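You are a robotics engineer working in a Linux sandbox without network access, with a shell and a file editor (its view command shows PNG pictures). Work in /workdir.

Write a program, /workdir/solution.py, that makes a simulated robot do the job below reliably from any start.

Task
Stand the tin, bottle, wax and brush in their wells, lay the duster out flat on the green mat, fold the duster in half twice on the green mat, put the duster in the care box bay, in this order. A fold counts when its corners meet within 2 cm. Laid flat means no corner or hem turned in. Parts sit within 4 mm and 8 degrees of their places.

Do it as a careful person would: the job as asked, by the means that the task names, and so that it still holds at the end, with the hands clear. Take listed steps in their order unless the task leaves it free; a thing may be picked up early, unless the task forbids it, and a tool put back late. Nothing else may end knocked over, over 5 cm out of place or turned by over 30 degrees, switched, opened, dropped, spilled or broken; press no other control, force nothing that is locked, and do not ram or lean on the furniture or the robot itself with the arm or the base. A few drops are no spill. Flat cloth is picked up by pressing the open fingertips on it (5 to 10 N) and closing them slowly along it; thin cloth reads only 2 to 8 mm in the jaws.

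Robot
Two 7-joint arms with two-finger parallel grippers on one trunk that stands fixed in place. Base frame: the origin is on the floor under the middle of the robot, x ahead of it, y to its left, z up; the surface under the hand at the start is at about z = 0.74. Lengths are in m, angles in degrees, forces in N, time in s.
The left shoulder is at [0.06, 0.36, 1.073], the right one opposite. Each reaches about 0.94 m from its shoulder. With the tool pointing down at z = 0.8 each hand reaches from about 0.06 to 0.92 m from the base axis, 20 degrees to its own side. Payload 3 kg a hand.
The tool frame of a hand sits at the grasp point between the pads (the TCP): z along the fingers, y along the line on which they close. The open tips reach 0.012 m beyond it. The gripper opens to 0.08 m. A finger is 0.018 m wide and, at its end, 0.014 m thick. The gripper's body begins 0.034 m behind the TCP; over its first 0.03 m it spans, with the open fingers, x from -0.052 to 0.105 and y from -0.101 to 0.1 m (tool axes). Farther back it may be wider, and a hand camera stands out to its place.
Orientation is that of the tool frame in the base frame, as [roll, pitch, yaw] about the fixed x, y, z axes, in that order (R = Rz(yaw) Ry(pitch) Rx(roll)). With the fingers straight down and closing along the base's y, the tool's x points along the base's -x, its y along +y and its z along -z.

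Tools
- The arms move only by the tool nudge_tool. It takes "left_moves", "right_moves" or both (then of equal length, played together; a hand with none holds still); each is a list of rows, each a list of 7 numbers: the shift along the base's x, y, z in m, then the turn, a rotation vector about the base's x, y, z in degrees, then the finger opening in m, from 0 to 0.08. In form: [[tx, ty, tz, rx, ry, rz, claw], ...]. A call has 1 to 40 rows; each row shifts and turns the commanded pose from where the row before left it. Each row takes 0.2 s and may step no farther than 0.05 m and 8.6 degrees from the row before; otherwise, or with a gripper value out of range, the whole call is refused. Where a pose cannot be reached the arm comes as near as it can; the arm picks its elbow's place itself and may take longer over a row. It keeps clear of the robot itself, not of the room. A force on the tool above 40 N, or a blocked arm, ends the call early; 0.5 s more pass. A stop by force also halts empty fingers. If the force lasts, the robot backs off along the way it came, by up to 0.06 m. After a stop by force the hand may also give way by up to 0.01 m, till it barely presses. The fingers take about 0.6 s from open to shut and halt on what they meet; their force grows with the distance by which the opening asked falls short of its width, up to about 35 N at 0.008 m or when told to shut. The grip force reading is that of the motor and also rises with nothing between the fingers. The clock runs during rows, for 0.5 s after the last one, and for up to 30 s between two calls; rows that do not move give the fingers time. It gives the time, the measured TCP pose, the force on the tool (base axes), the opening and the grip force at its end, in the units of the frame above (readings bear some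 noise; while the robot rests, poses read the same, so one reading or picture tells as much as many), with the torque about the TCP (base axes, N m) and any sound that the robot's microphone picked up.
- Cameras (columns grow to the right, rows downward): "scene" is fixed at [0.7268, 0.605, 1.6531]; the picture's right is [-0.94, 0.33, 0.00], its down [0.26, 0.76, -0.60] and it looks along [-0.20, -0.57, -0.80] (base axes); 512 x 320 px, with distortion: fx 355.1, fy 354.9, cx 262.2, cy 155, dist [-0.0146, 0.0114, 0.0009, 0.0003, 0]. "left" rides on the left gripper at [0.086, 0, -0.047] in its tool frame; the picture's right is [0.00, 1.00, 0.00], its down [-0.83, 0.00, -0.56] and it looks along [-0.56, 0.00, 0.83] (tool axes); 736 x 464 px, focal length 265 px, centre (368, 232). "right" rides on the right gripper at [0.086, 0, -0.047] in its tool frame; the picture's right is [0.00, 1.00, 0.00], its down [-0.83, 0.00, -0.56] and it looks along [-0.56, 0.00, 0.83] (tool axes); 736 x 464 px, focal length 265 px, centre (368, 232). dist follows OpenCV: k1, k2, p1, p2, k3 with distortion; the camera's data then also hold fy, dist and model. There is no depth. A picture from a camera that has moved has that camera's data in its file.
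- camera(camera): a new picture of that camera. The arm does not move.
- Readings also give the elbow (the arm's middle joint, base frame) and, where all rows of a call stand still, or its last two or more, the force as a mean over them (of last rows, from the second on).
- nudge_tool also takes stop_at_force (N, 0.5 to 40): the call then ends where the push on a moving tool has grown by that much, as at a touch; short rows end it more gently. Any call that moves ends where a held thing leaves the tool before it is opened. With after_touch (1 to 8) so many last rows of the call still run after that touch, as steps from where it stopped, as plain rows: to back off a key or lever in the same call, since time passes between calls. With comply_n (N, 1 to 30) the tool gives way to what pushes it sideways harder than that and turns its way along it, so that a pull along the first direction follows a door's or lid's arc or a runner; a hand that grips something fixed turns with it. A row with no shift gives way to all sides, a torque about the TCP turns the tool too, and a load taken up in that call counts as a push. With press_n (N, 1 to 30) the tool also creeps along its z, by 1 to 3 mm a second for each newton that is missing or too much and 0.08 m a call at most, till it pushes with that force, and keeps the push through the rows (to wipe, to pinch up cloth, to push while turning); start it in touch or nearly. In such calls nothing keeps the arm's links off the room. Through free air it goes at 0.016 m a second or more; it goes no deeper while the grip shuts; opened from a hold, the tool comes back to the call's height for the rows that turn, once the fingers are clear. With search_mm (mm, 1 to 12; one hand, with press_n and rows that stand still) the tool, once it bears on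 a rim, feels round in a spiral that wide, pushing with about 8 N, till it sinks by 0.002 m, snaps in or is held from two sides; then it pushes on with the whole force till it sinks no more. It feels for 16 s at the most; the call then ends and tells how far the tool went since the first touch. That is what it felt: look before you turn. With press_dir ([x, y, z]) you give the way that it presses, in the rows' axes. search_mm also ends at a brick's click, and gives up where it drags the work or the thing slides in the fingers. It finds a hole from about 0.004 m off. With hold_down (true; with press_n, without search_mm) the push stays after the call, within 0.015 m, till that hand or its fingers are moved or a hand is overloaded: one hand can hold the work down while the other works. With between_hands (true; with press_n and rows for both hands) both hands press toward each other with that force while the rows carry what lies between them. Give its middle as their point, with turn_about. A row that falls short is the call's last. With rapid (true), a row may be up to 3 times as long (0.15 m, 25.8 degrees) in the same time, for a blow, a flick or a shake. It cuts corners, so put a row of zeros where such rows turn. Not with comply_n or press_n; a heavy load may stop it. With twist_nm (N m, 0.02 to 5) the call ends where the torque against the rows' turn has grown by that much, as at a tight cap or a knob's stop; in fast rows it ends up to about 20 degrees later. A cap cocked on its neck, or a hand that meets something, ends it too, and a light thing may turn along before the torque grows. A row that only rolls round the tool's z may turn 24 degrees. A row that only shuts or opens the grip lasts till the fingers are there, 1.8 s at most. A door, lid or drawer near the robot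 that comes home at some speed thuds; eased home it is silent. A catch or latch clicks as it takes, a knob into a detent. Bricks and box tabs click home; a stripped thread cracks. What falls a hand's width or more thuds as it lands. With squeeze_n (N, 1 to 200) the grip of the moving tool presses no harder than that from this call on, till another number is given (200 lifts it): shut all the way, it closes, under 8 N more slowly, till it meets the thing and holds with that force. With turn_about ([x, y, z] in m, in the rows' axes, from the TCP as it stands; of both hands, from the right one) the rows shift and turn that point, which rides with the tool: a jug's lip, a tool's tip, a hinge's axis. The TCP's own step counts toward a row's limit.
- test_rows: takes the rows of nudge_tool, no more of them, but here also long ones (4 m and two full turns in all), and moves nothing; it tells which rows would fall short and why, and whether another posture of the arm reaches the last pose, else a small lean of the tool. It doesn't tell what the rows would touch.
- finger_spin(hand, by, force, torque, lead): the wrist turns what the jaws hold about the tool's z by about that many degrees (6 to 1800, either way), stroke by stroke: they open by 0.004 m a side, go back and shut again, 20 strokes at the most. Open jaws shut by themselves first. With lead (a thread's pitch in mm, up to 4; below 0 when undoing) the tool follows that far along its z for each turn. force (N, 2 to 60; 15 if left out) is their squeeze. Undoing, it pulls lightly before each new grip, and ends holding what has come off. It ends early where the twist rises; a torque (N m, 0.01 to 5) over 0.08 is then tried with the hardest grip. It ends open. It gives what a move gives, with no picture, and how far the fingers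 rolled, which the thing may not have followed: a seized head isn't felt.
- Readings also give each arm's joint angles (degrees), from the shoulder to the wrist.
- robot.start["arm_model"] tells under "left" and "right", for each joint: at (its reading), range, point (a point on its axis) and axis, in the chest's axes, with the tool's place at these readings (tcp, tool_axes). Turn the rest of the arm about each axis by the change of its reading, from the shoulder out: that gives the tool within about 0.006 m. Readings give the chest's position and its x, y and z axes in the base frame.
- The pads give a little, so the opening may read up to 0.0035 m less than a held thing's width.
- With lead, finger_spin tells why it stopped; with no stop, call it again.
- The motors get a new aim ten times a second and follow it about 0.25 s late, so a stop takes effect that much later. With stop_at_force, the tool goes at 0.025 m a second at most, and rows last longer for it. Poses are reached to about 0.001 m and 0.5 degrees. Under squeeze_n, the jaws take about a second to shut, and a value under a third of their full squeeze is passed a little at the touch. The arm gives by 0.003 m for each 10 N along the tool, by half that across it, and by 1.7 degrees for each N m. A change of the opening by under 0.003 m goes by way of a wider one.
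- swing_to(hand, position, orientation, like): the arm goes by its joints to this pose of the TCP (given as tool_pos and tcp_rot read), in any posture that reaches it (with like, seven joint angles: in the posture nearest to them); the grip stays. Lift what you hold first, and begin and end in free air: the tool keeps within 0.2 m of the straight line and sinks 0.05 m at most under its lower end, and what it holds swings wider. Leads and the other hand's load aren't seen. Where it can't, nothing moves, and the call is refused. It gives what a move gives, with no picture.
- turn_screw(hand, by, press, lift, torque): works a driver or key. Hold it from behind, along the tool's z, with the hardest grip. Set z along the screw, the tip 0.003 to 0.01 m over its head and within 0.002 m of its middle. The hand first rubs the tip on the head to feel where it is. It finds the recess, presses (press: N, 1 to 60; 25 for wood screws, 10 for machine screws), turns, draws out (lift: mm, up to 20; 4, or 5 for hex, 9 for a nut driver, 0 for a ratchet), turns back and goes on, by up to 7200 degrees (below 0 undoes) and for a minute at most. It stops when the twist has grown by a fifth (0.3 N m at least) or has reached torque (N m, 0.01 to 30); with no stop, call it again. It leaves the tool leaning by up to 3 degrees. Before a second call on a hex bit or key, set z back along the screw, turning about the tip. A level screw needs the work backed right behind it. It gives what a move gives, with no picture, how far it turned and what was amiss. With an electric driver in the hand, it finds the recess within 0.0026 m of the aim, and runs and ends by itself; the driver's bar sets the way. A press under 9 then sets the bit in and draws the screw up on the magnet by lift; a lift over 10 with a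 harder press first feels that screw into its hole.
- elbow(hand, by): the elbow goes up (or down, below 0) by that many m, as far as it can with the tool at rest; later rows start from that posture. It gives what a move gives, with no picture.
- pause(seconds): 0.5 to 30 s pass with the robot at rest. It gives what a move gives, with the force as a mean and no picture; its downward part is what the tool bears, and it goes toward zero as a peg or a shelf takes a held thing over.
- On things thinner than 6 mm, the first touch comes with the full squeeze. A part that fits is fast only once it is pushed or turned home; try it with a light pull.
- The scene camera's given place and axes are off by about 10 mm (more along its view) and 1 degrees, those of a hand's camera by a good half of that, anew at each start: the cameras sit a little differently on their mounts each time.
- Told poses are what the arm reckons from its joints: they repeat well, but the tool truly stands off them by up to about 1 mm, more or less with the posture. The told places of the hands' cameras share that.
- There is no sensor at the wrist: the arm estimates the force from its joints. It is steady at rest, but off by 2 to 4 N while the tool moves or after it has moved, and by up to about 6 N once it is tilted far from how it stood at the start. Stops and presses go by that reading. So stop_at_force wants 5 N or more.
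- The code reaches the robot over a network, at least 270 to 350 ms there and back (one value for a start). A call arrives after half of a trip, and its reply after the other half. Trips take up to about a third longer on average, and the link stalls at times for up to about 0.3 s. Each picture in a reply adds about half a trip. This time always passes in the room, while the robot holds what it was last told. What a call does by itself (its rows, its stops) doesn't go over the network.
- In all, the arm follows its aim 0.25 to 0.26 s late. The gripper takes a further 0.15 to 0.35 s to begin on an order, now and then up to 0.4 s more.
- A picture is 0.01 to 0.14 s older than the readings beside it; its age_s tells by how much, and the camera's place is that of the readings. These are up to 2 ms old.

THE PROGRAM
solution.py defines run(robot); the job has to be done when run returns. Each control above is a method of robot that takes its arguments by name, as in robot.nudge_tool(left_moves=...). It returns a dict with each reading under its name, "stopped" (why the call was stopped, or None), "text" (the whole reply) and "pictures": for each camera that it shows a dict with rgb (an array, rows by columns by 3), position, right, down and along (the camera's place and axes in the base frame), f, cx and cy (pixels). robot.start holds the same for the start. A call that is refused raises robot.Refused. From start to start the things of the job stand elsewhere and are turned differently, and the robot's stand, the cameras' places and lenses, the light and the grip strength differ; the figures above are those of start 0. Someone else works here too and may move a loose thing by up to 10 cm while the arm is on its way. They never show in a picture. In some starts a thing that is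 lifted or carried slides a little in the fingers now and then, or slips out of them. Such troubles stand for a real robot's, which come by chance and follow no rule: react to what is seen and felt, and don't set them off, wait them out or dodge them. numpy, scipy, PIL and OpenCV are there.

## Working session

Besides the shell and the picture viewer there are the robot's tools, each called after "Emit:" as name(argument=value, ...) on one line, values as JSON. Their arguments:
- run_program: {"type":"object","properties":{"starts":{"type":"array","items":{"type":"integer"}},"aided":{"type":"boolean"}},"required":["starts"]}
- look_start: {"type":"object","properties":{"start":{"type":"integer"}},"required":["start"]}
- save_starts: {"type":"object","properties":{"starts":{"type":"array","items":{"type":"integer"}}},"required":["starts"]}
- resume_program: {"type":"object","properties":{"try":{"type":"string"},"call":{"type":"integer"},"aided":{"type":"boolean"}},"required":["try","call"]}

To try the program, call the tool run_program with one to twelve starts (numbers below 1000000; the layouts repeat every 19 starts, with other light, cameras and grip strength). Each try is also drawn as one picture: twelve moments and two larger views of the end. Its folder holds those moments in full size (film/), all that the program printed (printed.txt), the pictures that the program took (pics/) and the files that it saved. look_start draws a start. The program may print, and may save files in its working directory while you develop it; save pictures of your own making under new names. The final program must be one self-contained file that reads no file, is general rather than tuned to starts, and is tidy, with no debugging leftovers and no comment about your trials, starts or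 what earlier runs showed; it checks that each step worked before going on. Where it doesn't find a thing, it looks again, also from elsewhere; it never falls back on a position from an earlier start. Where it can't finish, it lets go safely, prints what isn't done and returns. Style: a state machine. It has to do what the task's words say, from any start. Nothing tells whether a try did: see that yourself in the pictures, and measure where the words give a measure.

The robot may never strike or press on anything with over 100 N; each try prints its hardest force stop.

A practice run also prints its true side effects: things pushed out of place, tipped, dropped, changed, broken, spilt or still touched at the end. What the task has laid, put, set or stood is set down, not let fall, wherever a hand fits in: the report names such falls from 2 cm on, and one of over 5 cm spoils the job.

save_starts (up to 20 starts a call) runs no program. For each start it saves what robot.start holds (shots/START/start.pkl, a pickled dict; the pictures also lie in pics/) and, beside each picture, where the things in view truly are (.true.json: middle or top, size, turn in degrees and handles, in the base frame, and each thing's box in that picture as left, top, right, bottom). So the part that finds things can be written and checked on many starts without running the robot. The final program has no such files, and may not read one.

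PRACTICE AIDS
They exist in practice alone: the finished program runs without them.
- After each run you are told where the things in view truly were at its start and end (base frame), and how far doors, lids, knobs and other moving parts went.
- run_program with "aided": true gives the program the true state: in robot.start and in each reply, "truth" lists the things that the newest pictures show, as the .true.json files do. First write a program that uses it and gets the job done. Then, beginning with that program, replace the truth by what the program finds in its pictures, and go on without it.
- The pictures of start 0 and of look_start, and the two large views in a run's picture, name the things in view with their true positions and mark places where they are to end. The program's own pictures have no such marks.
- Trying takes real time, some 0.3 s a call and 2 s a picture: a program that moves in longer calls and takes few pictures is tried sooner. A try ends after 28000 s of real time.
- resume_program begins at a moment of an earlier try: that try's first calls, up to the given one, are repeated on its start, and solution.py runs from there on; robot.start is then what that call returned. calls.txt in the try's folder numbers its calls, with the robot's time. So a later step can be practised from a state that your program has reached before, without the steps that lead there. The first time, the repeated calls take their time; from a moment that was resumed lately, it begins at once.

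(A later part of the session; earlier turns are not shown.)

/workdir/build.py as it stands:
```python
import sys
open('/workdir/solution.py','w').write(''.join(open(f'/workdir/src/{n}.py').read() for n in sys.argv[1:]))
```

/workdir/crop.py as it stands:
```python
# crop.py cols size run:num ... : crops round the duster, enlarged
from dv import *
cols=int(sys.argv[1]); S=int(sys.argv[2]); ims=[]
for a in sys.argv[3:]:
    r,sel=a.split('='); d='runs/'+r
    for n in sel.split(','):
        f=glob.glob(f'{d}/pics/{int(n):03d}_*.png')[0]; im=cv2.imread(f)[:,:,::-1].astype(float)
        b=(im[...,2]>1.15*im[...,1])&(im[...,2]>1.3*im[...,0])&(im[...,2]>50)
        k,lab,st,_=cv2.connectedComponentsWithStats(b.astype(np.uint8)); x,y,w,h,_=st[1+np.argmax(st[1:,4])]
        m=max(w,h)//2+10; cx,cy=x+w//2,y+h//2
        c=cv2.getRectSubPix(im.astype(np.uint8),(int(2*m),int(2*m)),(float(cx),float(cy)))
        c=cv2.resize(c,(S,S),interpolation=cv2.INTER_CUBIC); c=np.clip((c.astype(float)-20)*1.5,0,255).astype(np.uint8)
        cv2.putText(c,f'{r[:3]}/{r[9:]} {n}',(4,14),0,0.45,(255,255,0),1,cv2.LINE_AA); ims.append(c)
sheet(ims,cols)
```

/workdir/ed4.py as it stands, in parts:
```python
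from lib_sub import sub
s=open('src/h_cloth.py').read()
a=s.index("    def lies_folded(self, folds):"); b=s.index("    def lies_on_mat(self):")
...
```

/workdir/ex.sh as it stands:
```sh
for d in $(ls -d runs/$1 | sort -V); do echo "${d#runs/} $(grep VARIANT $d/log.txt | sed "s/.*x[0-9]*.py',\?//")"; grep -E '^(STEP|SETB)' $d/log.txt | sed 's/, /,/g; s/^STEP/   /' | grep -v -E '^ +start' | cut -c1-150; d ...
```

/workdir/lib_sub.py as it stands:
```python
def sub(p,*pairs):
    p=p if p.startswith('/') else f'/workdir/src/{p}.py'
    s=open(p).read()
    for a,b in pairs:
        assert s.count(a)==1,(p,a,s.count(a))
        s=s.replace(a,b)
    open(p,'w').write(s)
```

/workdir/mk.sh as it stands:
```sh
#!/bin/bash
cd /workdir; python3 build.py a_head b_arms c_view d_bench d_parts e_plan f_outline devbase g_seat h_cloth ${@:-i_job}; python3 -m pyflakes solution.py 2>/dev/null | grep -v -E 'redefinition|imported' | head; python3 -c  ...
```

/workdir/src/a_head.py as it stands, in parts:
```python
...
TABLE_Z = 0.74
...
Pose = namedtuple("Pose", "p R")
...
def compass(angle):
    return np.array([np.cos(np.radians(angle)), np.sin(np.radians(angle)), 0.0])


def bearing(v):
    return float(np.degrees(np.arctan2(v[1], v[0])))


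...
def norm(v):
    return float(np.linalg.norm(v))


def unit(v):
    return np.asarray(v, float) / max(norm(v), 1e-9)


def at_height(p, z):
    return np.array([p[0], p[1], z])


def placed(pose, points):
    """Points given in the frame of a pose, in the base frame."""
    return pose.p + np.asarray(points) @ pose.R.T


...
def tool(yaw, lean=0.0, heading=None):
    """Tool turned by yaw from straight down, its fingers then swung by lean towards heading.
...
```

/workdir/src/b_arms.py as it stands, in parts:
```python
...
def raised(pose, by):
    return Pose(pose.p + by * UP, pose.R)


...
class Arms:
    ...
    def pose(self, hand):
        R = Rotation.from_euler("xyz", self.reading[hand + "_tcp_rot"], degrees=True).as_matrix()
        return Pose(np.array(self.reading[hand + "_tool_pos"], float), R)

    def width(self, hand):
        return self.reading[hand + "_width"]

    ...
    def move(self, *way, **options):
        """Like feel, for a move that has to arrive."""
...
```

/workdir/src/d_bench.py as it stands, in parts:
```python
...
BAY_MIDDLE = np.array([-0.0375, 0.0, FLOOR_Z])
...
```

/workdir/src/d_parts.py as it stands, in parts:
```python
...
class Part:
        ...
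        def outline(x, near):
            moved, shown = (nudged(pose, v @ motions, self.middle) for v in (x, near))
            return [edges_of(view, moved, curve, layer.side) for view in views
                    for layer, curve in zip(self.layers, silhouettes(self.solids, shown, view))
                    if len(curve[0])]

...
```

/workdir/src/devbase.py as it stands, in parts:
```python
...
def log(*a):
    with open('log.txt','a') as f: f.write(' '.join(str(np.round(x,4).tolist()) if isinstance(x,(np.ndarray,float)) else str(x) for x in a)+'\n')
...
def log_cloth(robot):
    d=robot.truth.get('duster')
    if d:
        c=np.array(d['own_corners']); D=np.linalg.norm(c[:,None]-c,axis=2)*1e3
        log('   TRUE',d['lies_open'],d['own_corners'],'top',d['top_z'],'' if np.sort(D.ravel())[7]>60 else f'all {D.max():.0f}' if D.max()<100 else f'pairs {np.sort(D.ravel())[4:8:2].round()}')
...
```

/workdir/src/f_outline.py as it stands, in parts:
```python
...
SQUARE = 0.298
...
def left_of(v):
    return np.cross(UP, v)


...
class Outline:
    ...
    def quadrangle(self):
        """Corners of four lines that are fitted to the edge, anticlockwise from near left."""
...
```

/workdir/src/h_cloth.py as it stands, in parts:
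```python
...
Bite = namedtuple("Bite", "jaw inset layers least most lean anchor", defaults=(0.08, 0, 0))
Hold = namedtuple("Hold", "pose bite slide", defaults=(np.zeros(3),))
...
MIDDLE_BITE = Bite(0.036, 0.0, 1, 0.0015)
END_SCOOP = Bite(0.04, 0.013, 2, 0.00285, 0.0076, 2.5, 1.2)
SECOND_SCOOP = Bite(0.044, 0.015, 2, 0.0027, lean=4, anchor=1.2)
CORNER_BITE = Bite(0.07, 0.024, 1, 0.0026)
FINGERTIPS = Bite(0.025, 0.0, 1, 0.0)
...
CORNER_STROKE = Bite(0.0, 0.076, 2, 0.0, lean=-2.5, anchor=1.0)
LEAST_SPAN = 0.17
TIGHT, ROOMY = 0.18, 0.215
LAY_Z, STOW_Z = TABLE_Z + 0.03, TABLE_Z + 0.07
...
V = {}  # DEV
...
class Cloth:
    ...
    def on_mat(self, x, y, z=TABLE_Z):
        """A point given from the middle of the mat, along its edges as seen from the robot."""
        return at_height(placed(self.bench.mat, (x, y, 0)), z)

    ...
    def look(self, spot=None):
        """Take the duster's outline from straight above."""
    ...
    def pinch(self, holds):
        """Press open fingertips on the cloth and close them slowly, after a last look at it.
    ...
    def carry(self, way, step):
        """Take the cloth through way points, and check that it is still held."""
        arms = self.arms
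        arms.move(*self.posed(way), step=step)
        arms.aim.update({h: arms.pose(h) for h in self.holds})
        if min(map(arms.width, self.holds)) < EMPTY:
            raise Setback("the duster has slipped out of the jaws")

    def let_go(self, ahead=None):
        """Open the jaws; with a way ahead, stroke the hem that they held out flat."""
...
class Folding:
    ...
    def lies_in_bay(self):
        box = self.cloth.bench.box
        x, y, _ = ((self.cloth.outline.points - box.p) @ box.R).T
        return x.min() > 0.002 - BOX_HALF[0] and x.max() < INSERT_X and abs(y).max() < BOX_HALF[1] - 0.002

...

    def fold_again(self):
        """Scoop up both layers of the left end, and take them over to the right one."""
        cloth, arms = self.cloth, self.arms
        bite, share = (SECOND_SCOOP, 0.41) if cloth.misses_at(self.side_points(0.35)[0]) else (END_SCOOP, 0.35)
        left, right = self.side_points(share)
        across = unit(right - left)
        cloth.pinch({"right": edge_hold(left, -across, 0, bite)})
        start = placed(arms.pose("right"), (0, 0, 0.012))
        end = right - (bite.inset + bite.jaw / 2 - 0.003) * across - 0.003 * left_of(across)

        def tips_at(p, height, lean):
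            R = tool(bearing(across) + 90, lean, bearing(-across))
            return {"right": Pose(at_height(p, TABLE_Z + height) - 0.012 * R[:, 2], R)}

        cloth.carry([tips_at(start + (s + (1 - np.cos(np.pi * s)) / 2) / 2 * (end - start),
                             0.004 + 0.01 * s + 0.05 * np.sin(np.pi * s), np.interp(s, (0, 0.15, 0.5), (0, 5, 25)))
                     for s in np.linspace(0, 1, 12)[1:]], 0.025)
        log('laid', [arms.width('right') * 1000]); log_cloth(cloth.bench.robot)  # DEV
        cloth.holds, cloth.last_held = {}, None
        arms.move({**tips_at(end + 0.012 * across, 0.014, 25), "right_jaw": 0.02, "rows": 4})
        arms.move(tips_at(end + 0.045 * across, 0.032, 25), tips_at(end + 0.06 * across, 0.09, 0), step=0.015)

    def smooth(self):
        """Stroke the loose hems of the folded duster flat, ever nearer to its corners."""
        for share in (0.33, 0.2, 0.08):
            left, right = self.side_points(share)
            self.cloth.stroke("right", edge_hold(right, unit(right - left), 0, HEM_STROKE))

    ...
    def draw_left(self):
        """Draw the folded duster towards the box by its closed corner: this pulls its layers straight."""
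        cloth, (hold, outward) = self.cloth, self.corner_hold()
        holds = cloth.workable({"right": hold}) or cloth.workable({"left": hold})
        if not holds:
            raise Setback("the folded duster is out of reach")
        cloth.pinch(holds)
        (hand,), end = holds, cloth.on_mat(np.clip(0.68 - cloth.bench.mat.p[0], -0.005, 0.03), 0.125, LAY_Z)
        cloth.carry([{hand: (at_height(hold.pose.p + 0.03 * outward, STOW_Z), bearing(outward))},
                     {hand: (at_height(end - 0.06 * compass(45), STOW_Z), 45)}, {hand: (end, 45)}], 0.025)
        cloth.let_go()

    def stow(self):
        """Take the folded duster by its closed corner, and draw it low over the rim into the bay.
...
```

Emit:
resume_program(try="057_start137", call=165, aided=true)

```text
start 137: the program ran to its end; ended at 485 s after 14 calls; force stops 0; side effects: none; picture: runs/068_start137/film.png
truly, at the start (base frame, m): dubbin tin middle [0.39, 0.327, 0.754], turned -102.0 degrees; oil bottle middle [0.54, 0.419, 0.779], turned -92.0 degrees; wax block middle [0.44, 0.245, 0.757], turned 98.0 degrees; horsehair brush middle [0.589, 0.079, 0.757], turned -108.0 degrees; duster middle [0.55, -0.101, 0.761], its own corners [[0.49, -0.003, 0.741], [0.542, -0.099, 0.741], [0.671, -0.155, 0.748], [0.484, -0.101, 0.741]], 22% lying open; green mat top [0.578, -0.08, 0.74], turned -90.0 degrees; care box bay top [0.591, 0.245, 0.746], turned -90.0 degrees; wooden care box middle [0.628, 0.245, 0.753], turned -90.0 degrees; pocket panel middle [0.668, -0.395, 0.759], turned -90.0 degrees; order box lid flap middle [0.598, 0.587, 0.741], turned to 0.0 degrees (shut 90.0, open 0.0); ring tab middle [0.863, -0.317, 0.759], turned -90.0 degrees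; flap panel middle [0.758, -0.395, 0.759], turned -90.0 degrees
truly, at the end (base frame, m): dubbin tin middle [0.73, 0.326, 0.76], turned -109.0 degrees; oil bottle middle [0.728, 0.261, 0.785], turned -86.0 degrees; wax block middle [0.729, 0.21, 0.763], turned 90.0 degrees; horsehair brush middle [0.728, 0.16, 0.763], turned -90.0 degrees; duster middle [0.574, -0.066, 0.745], its own corners [[0.504, -0.127, 0.741], [0.503, -0.133, 0.743], [0.496, -0.132, 0.742], [0.491, -0.121, 0.75]], 27% lying open; green mat top [0.578, -0.08, 0.74], turned -90.0 degrees; care box bay top [0.591, 0.245, 0.746], turned -90.0 degrees; order box right lid wing middle [0.489, 0.688, 0.741], turned to 0.0 degrees (shut 90.0, open 0.0); order box lid flap middle [0.598, 0.587, 0.741], turned to 0.0 degrees (shut 90.0, open 0.0); order box lid middle [0.598, 0.691, 0.741], turned to 0.0 degrees (shut 90.0, open 0.0); order box right back ear middle [0.48, 0.8, 0.741], turned to 0.0 degrees (shut 90.0, open 0.0); order box back wall middle [0.598, 0.799, 0.741], turned to -0.0 degrees (shut 90.0, open 0.0); order box left lid wing middle [0.707, 0.688, 0.741], turned to 0.0 degrees (shut 90.0, open 0.0); order box right side middle [0.48, 0.911, 0.741], turned to 0.0 degrees (shut 90.0, open 0.0)
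truly, parts that move: order box lid flap turns from 90 (shut) to 0 (open) degrees: 0 at the start, 0 to 0 on the way, 0 at the end; order box right lid wing turns from 90 (shut) to 0 (open) degrees: 0 at the start, 0 to 0 on the way, 0 at the end; order box lid turns from 90 (shut) to 0 (open) degrees: 0 at the start, 0 to 0 on the way, 0 at the end; order box right back ear turns from 90 (shut) to 0 (open) degrees: 0 at the start, 0 to 0 on the way, 0 at the end; order box back wall turns from 90 (shut) to 0 (open) degrees: -0 at the start, -0 to -0 on the way, -0 at the end; order box left lid wing turns from 90 (shut) to 0 (open) degrees: 0 at the start, 0 to 0 on the way, 0 at the end; order box right side turns from 90 (shut) to 0 (open) degrees: 0 at the start, 0 to 0 on the way, 0 at the end
run='057_start137',exp='x8.py',pitch=55,jaw=0.078,inset=0.018,L=0.168
```

```bash
cd /workdir; bash ex.sh '06[78]_*'; ls runs/06[78]_start137/pics/*.png | tr '\n' ' '
```

```text
067_start137 pitch=45,jaw=0.078,inset=0.030,L=0.16
    w 3.7
    hanging 3.7 (0 0 22) (-20 -18 27) (-33 4 19) (-7 17 22) 37/37
    folded [30,-11,4,8] r1140 (0 0 1) (-13 28 7) (-8 32 2) (11 1 1) 36/36
068_start137 pitch=55,jaw=0.078,inset=0.018,L=0.168
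    w 4.0
    hanging 4.0 (0 0 14) (-9 -12 16) (-11 18 17) (2 16 19) 30/30
    folded [9,8,-1,-1] r0 (0 0 2) (-5 11 10) (8 5 1) (7 -1 3) 18/16
runs/067_start137/pics/204_right.png runs/067_start137/pics/206_right.png runs/067_start137/pics/208_right.png runs/067_start137/pics/214_right.png runs/067_start137/pics/219_right.png runs/068_start137/pics/204_right.png runs/068_start137/pics/206_right.png runs/068_start137/pics/208_right.png runs/068_start137/pics/214_right.png runs/068_start137/pics/219_right.png 
```

```bash
cd /workdir && cat src/a_head.py src/b_arms.py
```

```text
import copy
import itertools
from collections import Counter, namedtuple

import cv2
import numpy as np
from scipy import ndimage
from scipy.spatial import ConvexHull, cKDTree
from scipy.spatial.distance import cdist
from scipy.spatial.transform import Rotation

HANDS = ("left", "right")
SIDE = {"left": 1, "right": -1}
OTHER = {"left": "right", "right": "left"}
TABLE_Z = 0.74
UP = np.array([0.0, 0.0, 1.0])


class Setback(Exception):
    """A step did not work; the state machine looks again and goes on from what it sees."""


# ------------------------------------------------------------------ geometry

Pose = namedtuple("Pose", "p R")
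DOWN = np.diag([-1.0, 1.0, -1.0])


def turn(vector):
    """Rotation matrix of a rotation vector in degrees."""
    return Rotation.from_rotvec(np.asarray(vector, float), degrees=True).as_matrix()


def turn_of(R):
    return Rotation.from_matrix(R).as_rotvec(degrees=True)


def compass(angle):
    return np.array([np.cos(np.radians(angle)), np.sin(np.radians(angle)), 0.0])


def bearing(v):
    return float(np.degrees(np.arctan2(v[1], v[0])))


def wrap(angle, period=360.0):
    return (angle + period / 2) % period - period / 2


def norm(v):
    return float(np.linalg.norm(v))


def unit(v):
    return np.asarray(v, float) / max(norm(v), 1e-9)


def at_height(p, z):
    return np.array([p[0], p[1], z])


def placed(pose, points):
    """Points given in the frame of a pose, in the base frame."""
    return pose.p + np.asarray(points) @ pose.R.T


def chain(a, b):
    """Pose b, given in the frame of pose a, in the base frame."""
    return Pose(placed(a, b.p), a.R @ b.R)


def inverse(pose):
    return Pose(-pose.p @ pose.R, pose.R.T)


def level_pose(x, y, yaw, z=TABLE_Z):
    return Pose(np.array([x, y, z]), turn(yaw * UP))


def tool(yaw, lean=0.0, heading=None):
    """Tool turned by yaw from straight down, its fingers then swung by lean towards heading.

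    At yaw 0 the jaws close along y and the camera is on the robot's side.  With the heading
    left out, a positive lean lowers the camera and a negative one raises it.
    """
    heading = yaw if heading is None else heading
    return turn(lean * compass(heading - 90)) @ turn(yaw * UP) @ DOWN


def tilt_and_yaw(R):
    axis = np.cross(-UP, R[:, 2])
    tilt = unit(axis) * np.degrees(np.arctan2(norm(axis), -R[2, 2]))
    return tilt, bearing(-(turn(-tilt) @ R)[:, 0])


# ------------------------------------------------------------------ arms

UPPER_ARM, FOREARM, WRIST_OFFSET, WRIST_TO_TCP = 0.3266, 0.3928, 0.088, 0.207


def shoulder(hand):
    return np.array([0.06, 0.36 * SIDE[hand], 1.073])


def wrist_of(hand, pose):
    """The wrist centre: on a ring round the tool's axis, on the side of the shoulder."""
    z = pose.R[:, 2]
    ring = pose.p - WRIST_TO_TCP * z
    home = shoulder(hand) - ring
    return ring + WRIST_OFFSET * unit(home - (home @ z) * z)


def spare_reach(hand, pose):
    return UPPER_ARM + FOREARM - norm(wrist_of(hand, pose) - shoulder(hand))


def unwound_yaw(hand, pose):
    """Tilt and yaw of a pose, the yaw on the branch that the last joint can reach."""
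    tilt, yaw = tilt_and_yaw(pose.R)
    middle = bearing(pose.p - shoulder(hand)) - 45 * SIDE[hand]
    return tilt, middle + wrap(yaw - middle)


def blend(hand, a, b, shares):
    (tilt_a, yaw_a), (tilt_b, yaw_b) = unwound_yaw(hand, a), unwound_yaw(hand, b)
    return [Pose(a.p + s * (b.p - a.p),
                 turn(tilt_a + s * (tilt_b - tilt_a)) @ tool(yaw_a + s * (yaw_b - yaw_a)))
            for s in shares]


def swept_angle(hand, a, b):
    poses = blend(hand, a, b, np.linspace(0, 1, 9))
    return 8 * max(norm(turn_of(v.R @ u.R.T)) for u, v in zip(poses, poses[1:]))


def elbow_of(hand, wrist):
    """The elbow when it stands straight above the line from the shoulder to the wrist."""
    line = wrist - shoulder(hand)
    along = np.clip((norm(line) ** 2 + UPPER_ARM ** 2 - FOREARM ** 2) / (2 * norm(line)),
                    -UPPER_ARM, UPPER_ARM)
    lift = unit(np.cross(np.cross(line, UP), line)) * np.sqrt(UPPER_ARM ** 2 - along ** 2)
    return shoulder(hand) + along * unit(line) + lift


def within_reach(hand, pose, spare=0.002):
    roll = unwound_yaw(hand, pose)[1] - bearing(pose.p - shoulder(hand)) + 45 * SIDE[hand]
    return spare < spare_reach(hand, pose) < 0.5 and abs(roll) < 155


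def raised(pose, by):
    return Pose(pose.p + by * UP, pose.R)


def still(hand, rows=2):
    """A way point that lets the arm settle."""
    return {hand: None, "rows": rows}


PARK = {h: Pose(np.array([0.4, 0.58 * SIDE[h], 1.02]), tool(-45 * SIDE[h])) for h in HANDS}
PARK_JOINTS = [-33, -21, 0, 149, 0, 53, -78]
CLEAR_Z = 0.9


class Arms:
    """Turns way points into rows, and keeps the newest readings and the commanded poses."""

    def __init__(self, robot):
        self.robot = robot
        self.reading = robot.start
        self.aim = {h: self.pose(h) for h in HANDS}
        self.jaw = {h: float(np.clip(self.width(h), 0, 0.08)) for h in HANDS}

    def pose(self, hand):
        R = Rotation.from_euler("xyz", self.reading[hand + "_tcp_rot"], degrees=True).as_matrix()
        return Pose(np.array(self.reading[hand + "_tool_pos"], float), R)

    def width(self, hand):
        return self.reading[hand + "_width"]

    def _rows(self, way, step, degrees):
        hands = [h for h in HANDS if any(h in point or h + "_jaw" in point for point in way)]
        aim, jaw, rows = dict(self.aim), dict(self.jaw), {h + "_moves": [] for h in hands}
        for point in way:
            goal = {h: aim[h] if point.get(h) is None else point[h] for h in hands}
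            goal = {h: g if isinstance(g, Pose) else Pose(np.array(g, float), aim[h].R)
                    for h, g in goal.items()}
            count = max(max(norm(goal[h].p - aim[h].p) / point.get("step", step),
                            swept_angle(h, aim[h], goal[h]) / degrees) for h in hands)
            count = max(int(np.ceil(count - 1e-6)), point.get("rows", 1))
            for h in hands:
                jaw[h] = float(np.clip(point.get(h + "_jaw", jaw[h]), 0, 0.08))
                poses = blend(h, aim[h], goal[h], np.linspace(0, 1, count + 1))
                rows[h + "_moves"] += [
                    [*map(float, v.p - u.p), *map(float, turn_of(v.R @ u.R.T)), jaw[h]]
                    for u, v in zip(poses, poses[1:])]
                aim[h] = goal[h]
        return rows, {h: aim[h] for h in hands}, jaw

    def feel(self, *way, step=0.049, **options):
        """Go through the way points; gives why the move was stopped, or None.

        A way point maps "left" and "right" to a pose or a position, "left_jaw" and
        "right_jaw" to an opening, and may set its own "step" and least number of "rows".
        """
        rows, aim, self.jaw = self._rows(way, step, 8.3)
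        for first in range(0, max(map(len, rows.values())), 40):
            part = {name: moves[first:first + 40] for name, moves in rows.items()}
            self.reading = self.robot.nudge_tool(**part, **options)
            if self.reading["stopped"]:
                break
        for h in HANDS if self.reading["stopped"] else aim:
            now = self.pose(h)
            as_asked = not self.reading["stopped"] and "press_n" not in options and (
                norm(now.p - aim[h].p) < 0.003 and norm(turn_of(now.R @ aim[h].R.T)) < 1.5)
            self.aim[h] = aim[h] if as_asked else now
        return self.reading["stopped"]

    def move(self, *way, **options):
        """Like feel, for a move that has to arrive."""
        goals = self._rows(way, 1, 180)[1]
        stopped = self.feel(*way, **options)
        if stopped:
            raise Setback(stopped)
        for hand, goal in goals.items():
            if norm(self.pose(hand).p - goal.p) > 0.012:
                raise Setback(f"the {hand} arm fell short")

    def can_follow(self, *way):
        rows = self._rows([{h: point[h] for h in HANDS if h in point} for point in way], 0.3, 45)[0]
        return "short" not in self.robot.test_rows(**rows)["text"]

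    def overhead(self, **goals):
        """Way points that take hands to their goals over the top of everything on the table."""
        def lifted(poses):
            return {h: raised(poses[h], max(0.0, CLEAR_Z - poses[h].p[2])) for h in goals}

        return [lifted(self.aim), lifted(goals), goals]

    def park(self, *hands):
        """Move hands out of the way, and untwist their arms there."""
        away = {h: PARK[h] for h in hands if norm(self.aim[h].p - PARK[h].p) > 0.02}
        if away:
            self.feel(*self.overhead(**away))
        for hand in hands:
            joints = np.array(self.reading[hand + "_joint angles"])
            if abs(joints - PARK_JOINTS).max() > 30:
                angles = Rotation.from_matrix(PARK[hand].R).as_euler("xyz", degrees=True)
                self.reading = self.robot.swing_to(
                    hand=hand, position=PARK[hand].p.tolist(), orientation=angles.tolist(),
                    like=PARK_JOINTS)
                self.aim[hand] = self.pose(hand)
```

```bash
cd /workdir && grep -E '^#' runs/068_start137/log.txt | cut -c1-220; grep -n -B1 -A12 -E '^def (within_reach|spare_reach|resting_on|hand_points|ground_level|arm_balls|eye_pose)' src/e_plan.py src/c_view.py src/d_*.py src/g_seat.py | cut -d- -f3- | cut -c1-150 | head -120; grep -n -E '^(HAND_BODY|BAY_MIDDLE|BOX_HALF|INSERT_X|RIM)' -A1 src/*.py | grep -v old
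```

```text
#1 t=442.6 r=1 right [0.4514, -0.0819, 1.0753] rot [179.9, -33.8, 0.3] F [0.2, -0.9, 0.1] w 0.0797 q [36, -21, 2, 149, -40, 31, -112]  
#2 pic 206_right.png
#3 t=449.8 r=7 right [0.5785, -0.0814, 0.841] rot [179.9, 0.2, 180.0] F [-0.1, -0.2, 0.8] w 0.0797 q [29, 27, -1, 119, 1, 34, 28]  
#4 pic 208_right.png
#5 t=453.3 r=13 right [0.5777, -0.0819, 0.756] rot [179.9, 0.2, -179.9] F [-0.1, -1.0, 1.1] w 0.0769 q [29, 38, 0, 117, 1, 26, 28]  
#6 t=461.6 r=39 right [0.5784, -0.0817, 0.7539] rot [-179.9, 0.2, 179.9] F [-1.1, -2.9, 7.8] w 0.004 q [29, 38, -1, 116, 1, 26, 28] {'press_n': 8} 
#7 t=463.3 r=44 right [0.577, -0.0821, 0.7707] rot [-179.9, 0.1, 179.9] F [-0.6, -0.8, 0.9] w 0.004 q [29, 36, -1, 117, 1, 27, 28]  
#8 t=466.6 r=55 right [0.5071, -0.0816, 0.9386] rot [179.9, 54.9, -179.6] F [-0.3, 0.6, 0.4] w 0.004 q [118, 48, -78, 154, -3, -22, 64]  
#9 pic 214_right.png
#10 t=473.1 r=82 right [0.6266, -0.0335, 0.7694] rot [179.8, 20.2, 134.9] F [0.1, -0.2, 2.4] w 0.004 q [71, 54, -39, 104, 21, 31, 72]  
#11 t=475.2 r=89 right [0.6265, -0.0337, 0.7694] rot [179.8, 20.2, 134.9] F [0.3, 0.1, 2.1] w 0.0248 q [71, 54, -39, 104, 21, 31, 72]  
#12 t=476.9 r=96 right [0.6268, -0.033, 0.849] rot [179.8, 20.2, 134.9] F [-0.2, -0.8, 0.1] w 0.0248 q [75, 46, -45, 106, 17, 37, 72]  
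#13 t=484.1 r=104 right [0.4513, -0.0819, 1.0757] rot [-179.8, -34.2, -0.1] F [-1.1, 0.0, 0.6] w 0.08 q [85, -29, -43, 146, -64, 46, -96]  
#14 pic 219_right.png

src/e_plan.py:25:def hand_points(jaw):
    return np.vstack([finger_points(jaw), HAND_BODY])


src/e_plan.py:29:def resting_on(pose, points, z):
    """The pose, raised or lowered until the lowest of these points of the hand is at this height."""
    return raised(pose, z - placed(pose, points)[:, 2].min())


src/e_plan.py:34:def arm_balls(hand, pose):
    """Centres of balls of 0.058 m radius that hold the wrist and the forearm."""
    wrist = wrist_of(hand, pose)
    return np.vstack([placed(pose, [(0, 0, -0.15), (0, 0, -WRIST_TO_TCP)]),
                      np.linspace(wrist, elbow_of(hand, wrist), 9)[:6]])


def gap_to(obstacles, points):
    """Least distance from the points to the table and the obstacles, below zero inside."""
    points = points.reshape(-1, 3)
    gap = points[:, 2].min() - TABLE_Z
    for pose, half, is_round in obstacles:
        local = abs((points - pose.p) @ pose.R)


src/c_view.py:26:def eye_pose(target, yaw, tilt, distance):
    """Tool pose whose camera looks at the target, tilted off the vertical towards yaw."""
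    R = tool(yaw, tilt - CAMERA_TILT)
    return Pose(np.array(target) - distance * R @ CAMERA_AXES[2] - R @ CAMERA_AT, R)


def box_corners(low, high):
    return np.array(list(itertools.product(*zip(low, high))))


def lattice(low, high, counts):
    return np.array(list(itertools.product(*map(np.linspace, low, high, counts))))



src/d_parts.py:158:def ground_level(box, p):
    """Height of what a part would stand on at this place."""
    x, y, _ = (at_height(p, TABLE_Z) - box.p) @ box.R
    if abs(x) > BOX_HALF[0] or abs(y) > BOX_HALF[1]:
        return TABLE_Z
    return TABLE_Z + (INSERT_Z if x > INSERT_X else FLOOR_Z)


def likely_places(part, views, middle, half):
    """The spots that most look like a small patch of the part's key colour."""
    height = 0.045 if part.name == "bottle" else 0.028
    chart = Chart(at_height(middle, TABLE_Z + height), half, 0.003)
    colour = chart.merge(views, lambda v: v.likeness(part.key))
src/d_bench.py:12:BOX_HALF, BOX_WALL = np.array([0.143, 0.12]), 0.006
src/d_bench.py-13-FLOOR_Z, INSERT_Z, RIM_Z = 0.006, 0.018, 0.026
src/d_bench.py:14:INSERT_X, WELL_X, WELL_DEPTH = 0.063, 0.1002, INSERT_Z - FLOOR_Z
src/d_bench.py-15-WELL_Y = {"tin": 0.0805, "bottle": 0.017, "wax": -0.034, "brush": -0.0851}
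src/d_bench.py:16:BAY_MIDDLE = np.array([-0.0375, 0.0, FLOOR_Z])
src/d_bench.py-17-WELL_RIMS = {"tin": circle(WELL_X, WELL_Y["tin"], 0.0253, INSERT_Z, 72),
--
src/d_bench.py:23:RIM_EDGES = rectangle(0, 0, *BOX_HALF, RIM_Z, gap=0.008)
src/d_bench.py-24-BENCH_MIDDLE = np.array([0.65, 0.0, TABLE_Z])
--
src/e_plan.py:11:HAND_BODY = np.vstack([lattice((-0.021, -0.101, -0.036), (0.021, 0.101, -0.036), (3, 15, 1)),
src/e_plan.py-12-                       lattice((-0.027, -0.101, -0.1), (0.027, 0.101, -0.056), (2, 15, 3)),
--
--
```

```bash
cd /workdir && for f in h_cloth i_job; do cp src/$f.py src/old11_$f.py; done; python3 - <<'EOF'
from lib_sub import sub
s=open('src/h_cloth.py').read()
a=s.index('    def fold_again(self):'); b=s.index('    def smooth(self):')
new='''    def corner_place(self):
        """Where the closed corner of the twice folded duster is to lie: near the box, in easy reach."""
        return self.cloth.on_mat(np.clip(0.68 - self.cloth.bench.mat.p[0], -0.005, 0.1), 0.125)

    def fold_again(self):
        """Lift the duster by the middle of its fold, and lay the two halves down together.

        The hand pitches as it rises, so that they hang as a flat diamond, loose corners down.
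        """
        cloth, (_, _, far_right, far_left) = self.cloth, self.cloth.outline.quadrangle()
        ahead = left_of(unit(far_right - far_left))
        middle = (far_left + far_right) / 2 - V.get('inset', FOLD_BITE.inset) * ahead + V.get('left', 0.0) * left_of(ahead)
        FOLD_PITCH, FOLD_HEADING = V.get('pitch', 52), V.get('head', 55)  # DEV

        def pitched(p, height, heading, share=1.0):
            return {"right": Pose(at_height(p, TABLE_Z + height), tool(heading + 180, share * FOLD_PITCH, heading))}

        cloth.pinch({"right": Hold(pitched(middle, 0, bearing(ahead), 0)["right"], FOLD_BITE)})
        start, clear = self.arms.pose("right").p, DIAMOND + 0.025
        shift = (max(start[0] - 0.07, 0.57) - start[0]) * ahead
        cloth.carry([pitched(start + s * shift, 0.03 + s * (clear - 0.03), bearing(ahead), s)
                     for s in (0.25, 0.5, 0.75, 1)], 0.02)
        log('hanging', [self.arms.width('right') * 1000]); log_cloth(cloth.bench.robot)  # DEV
        along = compass(FOLD_HEADING)
        foot = self.corner_place() - SQUARE / np.sqrt(2) * along
        way = [(-0.08, clear), (-0.08, DIAMOND + 0.008), *np.linspace((0, DIAMOND - 0.028), (DIAMOND - 0.005, V.get('low', 0.035)), 7)]
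        cloth.carry([pitched(foot + x * along, z, FOLD_HEADING - 90, min(1, V.get('endshare', 0.85) + z - 0.035)) for x, z in way], 0.02)
        cloth.let_go()

'''
s=s[:a]+new+s[b:]
open('src/h_cloth.py','w').write(s)
sub('h_cloth',('''END_SCOOP = Bite(0.04, 0.013, 2, 0.00285, 0.0076, 2.5, 1.2)
SECOND_SCOOP = Bite(0.044, 0.015, 2, 0.0027, lean=4, anchor=1.2)
''','''FOLD_BITE = Bite(0.078, 0.015, 2, 0.0015)
'''),('LEAST_SPAN = 0.17\n','LEAST_SPAN, DIAMOND = 0.17, 0.182\n'),
("cloth.on_mat(np.clip(0.68 - cloth.bench.mat.p[0], -0.005, 0.03), 0.125, LAY_Z)","at_height(self.corner_place(), LAY_Z)"))
EOF
cat > src/x9.py <<'EOF'
def rel(msg):
    c=np.array(robot.truth['duster']['own_corners'])[order]*1e3; D=c[:,None]-c
    log('STEP',msg,*['(%d %d %d)'%(*(p-c[0])[:2],p[2]-740) for p in c],'%d/%d'%(np.linalg.norm(D,axis=2).max(),np.linalg.norm(D[...,:2],axis=2).max()))
def sides(): return ' '+str(((C.outline.sides()-SQUARE/2)*1e3).round().astype(int).tolist())+' r%d'%(C.outline.rumples*1e6)+' yaw %d'%bearing(C.outline.quadrangle()[3]-C.outline.quadrangle()[1])
C.look(); order=V.get('order',[2,3,0,1])
F.fold_again(); C.look(); rel('folded'+sides())
if V.get('smooth'): F.smooth(); C.look(); rel('smoothed'+sides())
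if V.get('stow',1):
    F.stow(); C.look(placed(C.bench.box, BAY_MIDDLE - [0.04, 0, 0])); rel('stowed'+sides()+str(F.lies_in_bay()))
EOF
./mk.sh; cat > queue.txt <<'EOF'
run='057_start137',exp='x9.py'
EOF
```

```text
(no output)
```

Emit:
resume_program(try="057_start137", call=165, aided=true)

```text
start 137: the program ran to its end; ended at 523 s after 25 calls; force stops 0; side effects: none; picture: runs/069_start137/film.png
truly, at the start (base frame, m): dubbin tin middle [0.39, 0.327, 0.754], turned -102.0 degrees; oil bottle middle [0.54, 0.419, 0.779], turned -92.0 degrees; wax block middle [0.44, 0.245, 0.757], turned 98.0 degrees; horsehair brush middle [0.589, 0.079, 0.757], turned -108.0 degrees; duster middle [0.55, -0.101, 0.761], its own corners [[0.49, -0.003, 0.741], [0.542, -0.099, 0.741], [0.671, -0.155, 0.748], [0.484, -0.101, 0.741]], 22% lying open; green mat top [0.578, -0.08, 0.74], turned -90.0 degrees; care box bay top [0.591, 0.245, 0.746], turned -90.0 degrees; wooden care box middle [0.628, 0.245, 0.753], turned -90.0 degrees; pocket panel middle [0.668, -0.395, 0.759], turned -90.0 degrees; order box lid flap middle [0.598, 0.587, 0.741], turned to 0.0 degrees (shut 90.0, open 0.0); ring tab middle [0.863, -0.317, 0.759], turned -90.0 degrees; flap panel middle [0.758, -0.395, 0.759], turned -90.0 degrees
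truly, at the end (base frame, m): dubbin tin middle [0.73, 0.326, 0.76], turned -109.0 degrees; oil bottle middle [0.728, 0.261, 0.785], turned -86.0 degrees; wax block middle [0.729, 0.21, 0.763], turned 90.0 degrees; horsehair brush middle [0.728, 0.16, 0.763], turned -90.0 degrees; duster middle [0.601, 0.221, 0.752], its own corners [[0.555, 0.132, 0.75], [0.56, 0.132, 0.755], [0.556, 0.132, 0.756], [0.548, 0.145, 0.76]], 26% lying open; green mat top [0.578, -0.08, 0.74], turned -90.0 degrees; care box bay top [0.591, 0.245, 0.746], turned -90.0 degrees; wooden care box middle [0.628, 0.245, 0.753], turned -90.0 degrees; pocket panel middle [0.668, -0.395, 0.759], turned -90.0 degrees; small satchel middle [0.75, -0.65, 0.77], turned -90.0 degrees
truly, parts that move: order box lid flap turns from 90 (shut) to 0 (open) degrees: 0 at the start, 0 to 0 on the way, 0 at the end; order box right lid wing turns from 90 (shut) to 0 (open) degrees: 0 at the start, 0 to 0 on the way, 0 at the end; order box lid turns from 90 (shut) to 0 (open) degrees: 0 at the start, 0 to 0 on the way, 0 at the end; order box right back ear turns from 90 (shut) to 0 (open) degrees: 0 at the start, 0 to 0 on the way, 0 at the end; order box back wall turns from 90 (shut) to 0 (open) degrees: -0 at the start, -0 to -0 on the way, -0 at the end; order box left lid wing turns from 90 (shut) to 0 (open) degrees: 0 at the start, 0 to 0 on the way, 0 at the end; order box right side turns from 90 (shut) to 0 (open) degrees: 0 at the start, 0 to 0 on the way, 0 at the end
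run='057_start137',exp='x9.py'
```

```bash
cd /workdir; bash ex.sh '069_*'; grep -E '^#.* t=|TRUE' runs/069_start137/log.txt | cut -c1-170 | tail -n +5; ls runs/069_start137/pics/*.png | tr '\n' ' '
```

```text
069_start137 
    folded [8,8,1,1] r0 yaw 53 (0 0 1) (-10 10 10) (1 8 1) (5 1 1) 19/17
    stowed [9,2,-11,-2] r672 yaw 58False (0 0 16) (-8 13 20) (-1 0 10) (4 0 15) 18/17
#6 t=460.8 r=58 right [0.5796, -0.0803, 0.7539] rot [179.9, 0.0, -1.1] F [-0.2, -2.4, 8.6] w 0.004 q [31, 38, -2, 116, 3, 26, -153] {'press_n': 8} 
   TRUE 0.43 [[0.473, 0.055, 0.741], [0.471, 0.051, 0.742], [0.472, -0.219, 0.741], [0.471, -0.215, 0.748]] top 0.771 pairs [5. 8.]
#7 t=462.5 r=65 right [0.5786, -0.081, 0.7701] rot [179.9, 0.0, -1.1] F [-0.5, -1.1, 1.4] w 0.004 q [31, 36, -2, 117, 3, 27, -152]  
#8 t=465.8 r=80 right [0.5695, -0.0812, 0.9484] rot [179.8, -52.0, -0.4] F [-0.2, -0.9, 0.1] w 0.004 q [105, 44, -76, 143, -15, -17, -113]  
   TRUE 0.09 [[0.585, -0.062, 0.766], [0.598, -0.068, 0.767], [0.596, -0.079, 0.763], [0.588, -0.092, 0.765]] top 0.969 all 30
#9 t=471.7 r=110 right [0.6592, 0.0148, 0.7735] rot [179.7, -44.1, -34.9] F [-1.0, -0.5, 0.2] w 0.004 q [82, 70, -51, 95, 6, 28, -93]  
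#10 t=473.8 r=116 right [0.6592, 0.0149, 0.7736] rot [179.8, -44.1, -34.9] F [-1.0, 0.0, 0.5] w 0.0251 q [82, 70, -51, 95, 6, 28, -93]  
#11 t=475.4 r=122 right [0.659, 0.0148, 0.8543] rot [179.8, -44.0, -34.9] F [-0.6, 0.3, 1.5] w 0.0251 q [85, 62, -55, 99, 4, 32, -97]  
#12 t=478.5 r=124 right [0.4521, -0.0807, 1.0765] rot [-179.8, -34.0, -0.3] F [0.3, -1.0, 0.6] w 0.0797 q [164, 37, -123, 150, 20, 26, -153]  
   TRUE 0.27 [[0.568, -0.11, 0.741], [0.572, -0.117, 0.741], [0.567, -0.118, 0.741], [0.557, -0.108, 0.75]] top 0.759 all 20
#14 t=483.8 r=129 right [0.3994, -0.5787, 1.0205] rot [-179.9, -0.1, -135.1] F [-1.0, 0.2, 1.1] w 0.0797 q [92, 35, -127, 147, 32, 60, -103]  
#15 t=489.0 r=134 left [0.3999, 0.5805, 1.0187] rot [179.8, -0.3, 135.1] F [0.1, 2.2, 2.9] w 0.0254 q [-54, -22, 21, 149, 10, 52, -85] {'hand': 'right', 'position': [0.4,
#15 t=489.0 r=134 right [0.3999, -0.5799, 1.0203] rot [179.9, -0.1, -135.0] F [-0.2, -0.7, 0.2] w 0.0797 q [-33, -21, 0, 149, 0, 52, -78] {'hand': 'right', 'position': [0
#16 t=493.4 r=138 left [0.6753, 0.0369, 0.8413] rot [179.8, 0.2, -126.8] F [0.5, 2.1, 1.0] w 0.0254 q [-1, 49, 35, 90, -34, 52, 100]  
#18 t=496.4 r=143 left [0.6747, 0.0359, 0.7552] rot [179.7, 0.2, -126.8] F [0.5, 1.9, 1.1] w 0.0698 q [2, 58, 31, 87, -38, 46, 101]  
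#19 t=504.8 r=168 left [0.6751, 0.0364, 0.7542] rot [179.9, 0.1, -126.9] F [0.7, -0.1, 4.1] w 0.0037 q [2, 58, 31, 87, -38, 46, 101]  
   TRUE 0.25 [[0.571, -0.108, 0.741], [0.576, -0.114, 0.741], [0.572, -0.116, 0.742], [0.564, -0.105, 0.75]] top 0.771 all 17
#20 t=506.4 r=174 left [0.6747, 0.0368, 0.7739] rot [179.9, 0.1, -126.8] F [0.9, 0.2, -0.2] w 0.0037 q [2, 56, 32, 88, -37, 47, 101]  
#21 t=511.5 r=196 left [0.6468, 0.2888, 0.7676] rot [179.9, 0.2, -147.8] F [-0.1, 2.1, 3.0] w 0.0037 q [-28, 44, 34, 114, -43, 36, 67]  
   TRUE 0.25 [[0.555, 0.132, 0.75], [0.56, 0.132, 0.756], [0.556, 0.132, 0.756], [0.548, 0.145, 0.76]] top 0.783 all 18
#22 t=513.5 r=204 left [0.6463, 0.2892, 0.7667] rot [179.9, 0.1, -147.8] F [0.4, 1.8, 0.5] w 0.0245 q [-28, 44, 34, 114, -43, 35, 67]  
#23 t=515.2 r=208 left [0.6464, 0.2899, 0.847] rot [179.9, 0.1, -147.8] F [0.3, 1.7, 0.3] w 0.0245 q [-34, 35, 42, 117, -36, 42, 62]  
#24 t=522.2 r=213 left [0.5062, 0.2449, 1.0811] rot [-179.9, -34.0, -0.1] F [-0.2, 1.5, 0.8] w 0.08 q [-105, 48, 125, 151, -75, 50, -113]  
   TRUE 0.26 [[0.555, 0.132, 0.75], [0.56, 0.132, 0.755], [0.556, 0.132, 0.756], [0.548, 0.145, 0.76]] top 0.779 all 18
runs/069_start137/pics/204_right.png runs/069_start137/pics/206_right.png runs/069_start137/pics/208_right.png runs/069_start137/pics/218_right.png runs/069_start137/pics/223_left.png runs/069_start137/pics/232_left.png 
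```

```bash
cd /workdir && python3 crop.py 2 520 069_start137=218,232
```

```text
(no output)
```

View /workdir/v/m.png

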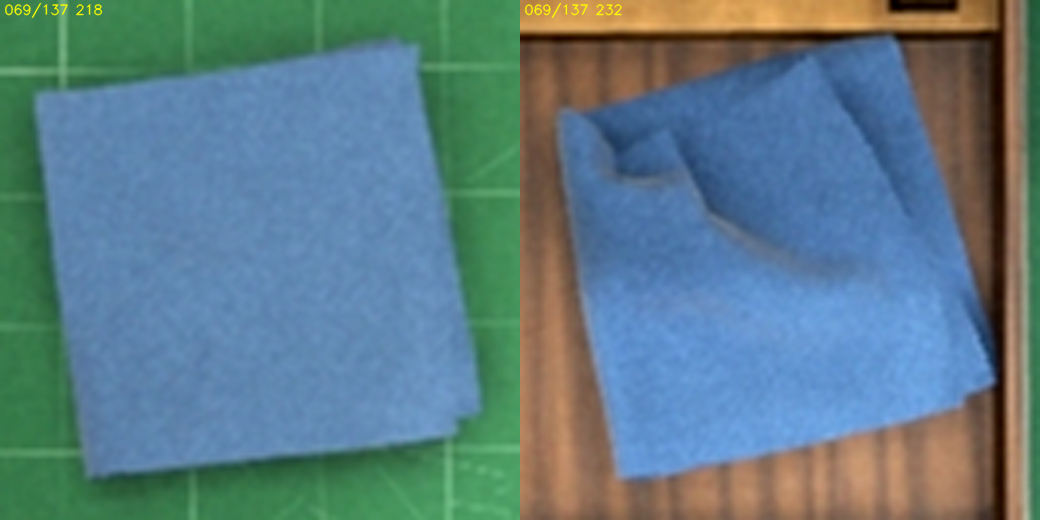

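```bash
cd /workdir && python3 - <<'EOF'
s=open('src/x9.py').read()
s=s.replace("F.fold_again();","""if V.get('prep'):
    _,_,fr,fl=C.outline.quadrangle(); ah=left_of(unit(fr-fl)); ins,jaw=V['prep']
    hold=Hold(Pose((fr+fl)/2-ins*ah,tool(bearing(ah)+180)),Bite(jaw,ins,2,0.0005))
    C.pinch({'right':hold}); log('STEP prep w %.1f'%(A.width('right')*1e3)); C.holds={}
    A.move({'right':raised(A.aim['right'],-0.012),'step':0.005},{'right_jaw':0.078,'rows':5},{'right':raised(A.aim['right'],0.05)},step=0.02)
    C.outline.correction=lambda *a: np.zeros(3)
F.fold_again();""")
open('src/x9.py','w').write(s)
EOF
cat > queue.txt <<'EOF'
run='057_start137',exp='x9.py',stow=0,pitch=66,endshare=0.7
run='057_start137',exp='x9.py',stow=0,prep=(0.10,0.04)
run='057_start137',exp='x9.py',stow=0,prep=(0.014,0.078),inset=0.026
EOF
```

```text
(no output)
```

Emit:
resume_program(try="057_start137", call=165, aided=true)

```text
start 137: the program ran to its end; ended at 475 s after 13 calls; force stops 0; side effects: none; picture: runs/070_start137/film.png
truly, at the start (base frame, m): dubbin tin middle [0.39, 0.327, 0.754], turned -102.0 degrees; oil bottle middle [0.54, 0.419, 0.779], turned -92.0 degrees; wax block middle [0.44, 0.245, 0.757], turned 98.0 degrees; horsehair brush middle [0.589, 0.079, 0.757], turned -108.0 degrees; duster middle [0.55, -0.101, 0.761], its own corners [[0.49, -0.003, 0.741], [0.542, -0.099, 0.741], [0.671, -0.155, 0.748], [0.484, -0.101, 0.741]], 22% lying open; green mat top [0.578, -0.08, 0.74], turned -90.0 degrees; care box bay top [0.591, 0.245, 0.746], turned -90.0 degrees; wooden care box middle [0.628, 0.245, 0.753], turned -90.0 degrees; pocket panel middle [0.668, -0.395, 0.759], turned -90.0 degrees; order box lid flap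 middle [0.598, 0.587, 0.741], turned to 0.0 degrees (shut 90.0, open 0.0); ring tab middle [0.863, -0.317, 0.759], turned -90.0 degrees; flap panel middle [0.758, -0.395, 0.759], turned -90.0 degrees
truly, at the end (base frame, m): dubbin tin middle [0.73, 0.326, 0.76], turned -109.0 degrees; oil bottle middle [0.728, 0.261, 0.785], turned -86.0 degrees; wax block middle [0.729, 0.21, 0.763], turned 90.0 degrees; horsehair brush middle [0.728, 0.16, 0.763], turned -90.0 degrees; duster middle [0.627, -0.035, 0.745], its own corners [[0.583, -0.116, 0.741], [0.576, -0.119, 0.742], [0.571, -0.121, 0.742], [0.563, -0.111, 0.75]], 27% lying open; green mat top [0.578, -0.08, 0.74], turned -90.0 degrees; care box bay top [0.591, 0.245, 0.746], turned -90.0 degrees; order box right lid wing middle [0.489, 0.688, 0.741], turned to 0.0 degrees (shut 90.0, open 0.0); order box lid flap middle [0.598, 0.587, 0.741], turned to 0.0 degrees (shut 90.0, open 0.0); order box lid middle [0.598, 0.691, 0.741], turned to 0.0 degrees (shut 90.0, open 0.0); order box right back ear middle [0.48, 0.8, 0.741], turned to 0.0 degrees (shut 90.0, open 0.0); order box back wall middle [0.598, 0.799, 0.741], turned to -0.0 degrees (shut 90.0, open 0.0); order box left lid wing middle [0.707, 0.688, 0.741], turned to 0.0 degrees (shut 90.0, open 0.0); order box right side middle [0.48, 0.911, 0.741], turned to 0.0 degrees (shut 90.0, open 0.0)
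truly, parts that move: order box lid flap turns from 90 (shut) to 0 (open) degrees: 0 at the start, 0 to 0 on the way, 0 at the end; order box right lid wing turns from 90 (shut) to 0 (open) degrees: 0 at the start, 0 to 0 on the way, 0 at the end; order box lid turns from 90 (shut) to 0 (open) degrees: 0 at the start, 0 to 0 on the way, 0 at the end; order box right back ear turns from 90 (shut) to 0 (open) degrees: 0 at the start, 0 to 0 on the way, 0 at the end; order box back wall turns from 90 (shut) to 0 (open) degrees: -0 at the start, -0 to -0 on the way, -0 at the end; order box left lid wing turns from 90 (shut) to 0 (open) degrees: 0 at the start, 0 to 0 on the way, 0 at the end; order box right side turns from 90 (shut) to 0 (open) degrees: 0 at the start, 0 to 0 on the way, 0 at the end
run='057_start137',exp='x9.py',stow=0,pitch=66,endshare=0.7
```

Emit:
resume_program(try="057_start137", call=165, aided=true)

```text
start 137: the program ran to its end; ended at 499 s after 19 calls; force stops 0; side effects: none; picture: runs/071_start137/film.png
truly, at the start (base frame, m): dubbin tin middle [0.39, 0.327, 0.754], turned -102.0 degrees; oil bottle middle [0.54, 0.419, 0.779], turned -92.0 degrees; wax block middle [0.44, 0.245, 0.757], turned 98.0 degrees; horsehair brush middle [0.589, 0.079, 0.757], turned -108.0 degrees; duster middle [0.55, -0.101, 0.761], its own corners [[0.49, -0.003, 0.741], [0.542, -0.099, 0.741], [0.671, -0.155, 0.748], [0.484, -0.101, 0.741]], 22% lying open; green mat top [0.578, -0.08, 0.74], turned -90.0 degrees; care box bay top [0.591, 0.245, 0.746], turned -90.0 degrees; wooden care box middle [0.628, 0.245, 0.753], turned -90.0 degrees; pocket panel middle [0.668, -0.395, 0.759], turned -90.0 degrees;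 order box lid flap middle [0.598, 0.587, 0.741], turned to 0.0 degrees (shut 90.0, open 0.0); ring tab middle [0.863, -0.317, 0.759], turned -90.0 degrees; flap panel middle [0.758, -0.395, 0.759], turned -90.0 degrees
truly, at the end (base frame, m): dubbin tin middle [0.73, 0.326, 0.76], turned -109.0 degrees; oil bottle middle [0.728, 0.261, 0.785], turned -86.0 degrees; wax block middle [0.729, 0.21, 0.763], turned 90.0 degrees; horsehair brush middle [0.728, 0.16, 0.763], turned -90.0 degrees; duster middle [0.622, -0.037, 0.746], its own corners [[0.574, -0.107, 0.742], [0.584, -0.129, 0.741], [0.573, -0.13, 0.742], [0.55, -0.109, 0.743]], 28% lying open; green mat top [0.578, -0.08, 0.74], turned -90.0 degrees; care box bay top [0.591, 0.245, 0.746], turned -90.0 degrees; order box right lid wing middle [0.489, 0.688, 0.741], turned to 0.0 degrees (shut 90.0, open 0.0); order box lid flap middle [0.598, 0.587, 0.741], turned to 0.0 degrees (shut 90.0, open 0.0); order box lid middle [0.598, 0.691, 0.741], turned to 0.0 degrees (shut 90.0, open 0.0); order box right back ear middle [0.48, 0.8, 0.741], turned to 0.0 degrees (shut 90.0, open 0.0); order box back wall middle [0.598, 0.799, 0.741], turned to -0.0 degrees (shut 90.0, open 0.0); order box left lid wing middle [0.707, 0.688, 0.741], turned to 0.0 degrees (shut 90.0, open 0.0); order box right side middle [0.48, 0.911, 0.741], turned to 0.0 degrees (shut 90.0, open 0.0)
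truly, parts that move: order box lid flap turns from 90 (shut) to 0 (open) degrees: 0 at the start, 0 to 0 on the way, 0 at the end; order box right lid wing turns from 90 (shut) to 0 (open) degrees: 0 at the start, 0 to 0 on the way, 0 at the end; order box lid turns from 90 (shut) to 0 (open) degrees: 0 at the start, 0 to 0 on the way, 0 at the end; order box right back ear turns from 90 (shut) to 0 (open) degrees: 0 at the start, 0 to 0 on the way, 0 at the end; order box back wall turns from 90 (shut) to 0 (open) degrees: -0 at the start, -0 to -0 on the way, -0 at the end; order box left lid wing turns from 90 (shut) to 0 (open) degrees: 0 at the start, 0 to 0 on the way, 0 at the end; order box right side turns from 90 (shut) to 0 (open) degrees: 0 at the start, 0 to 0 on the way, 0 at the end
run='057_start137',exp='x9.py',stow=0,prep=(0.10,0.04)
```

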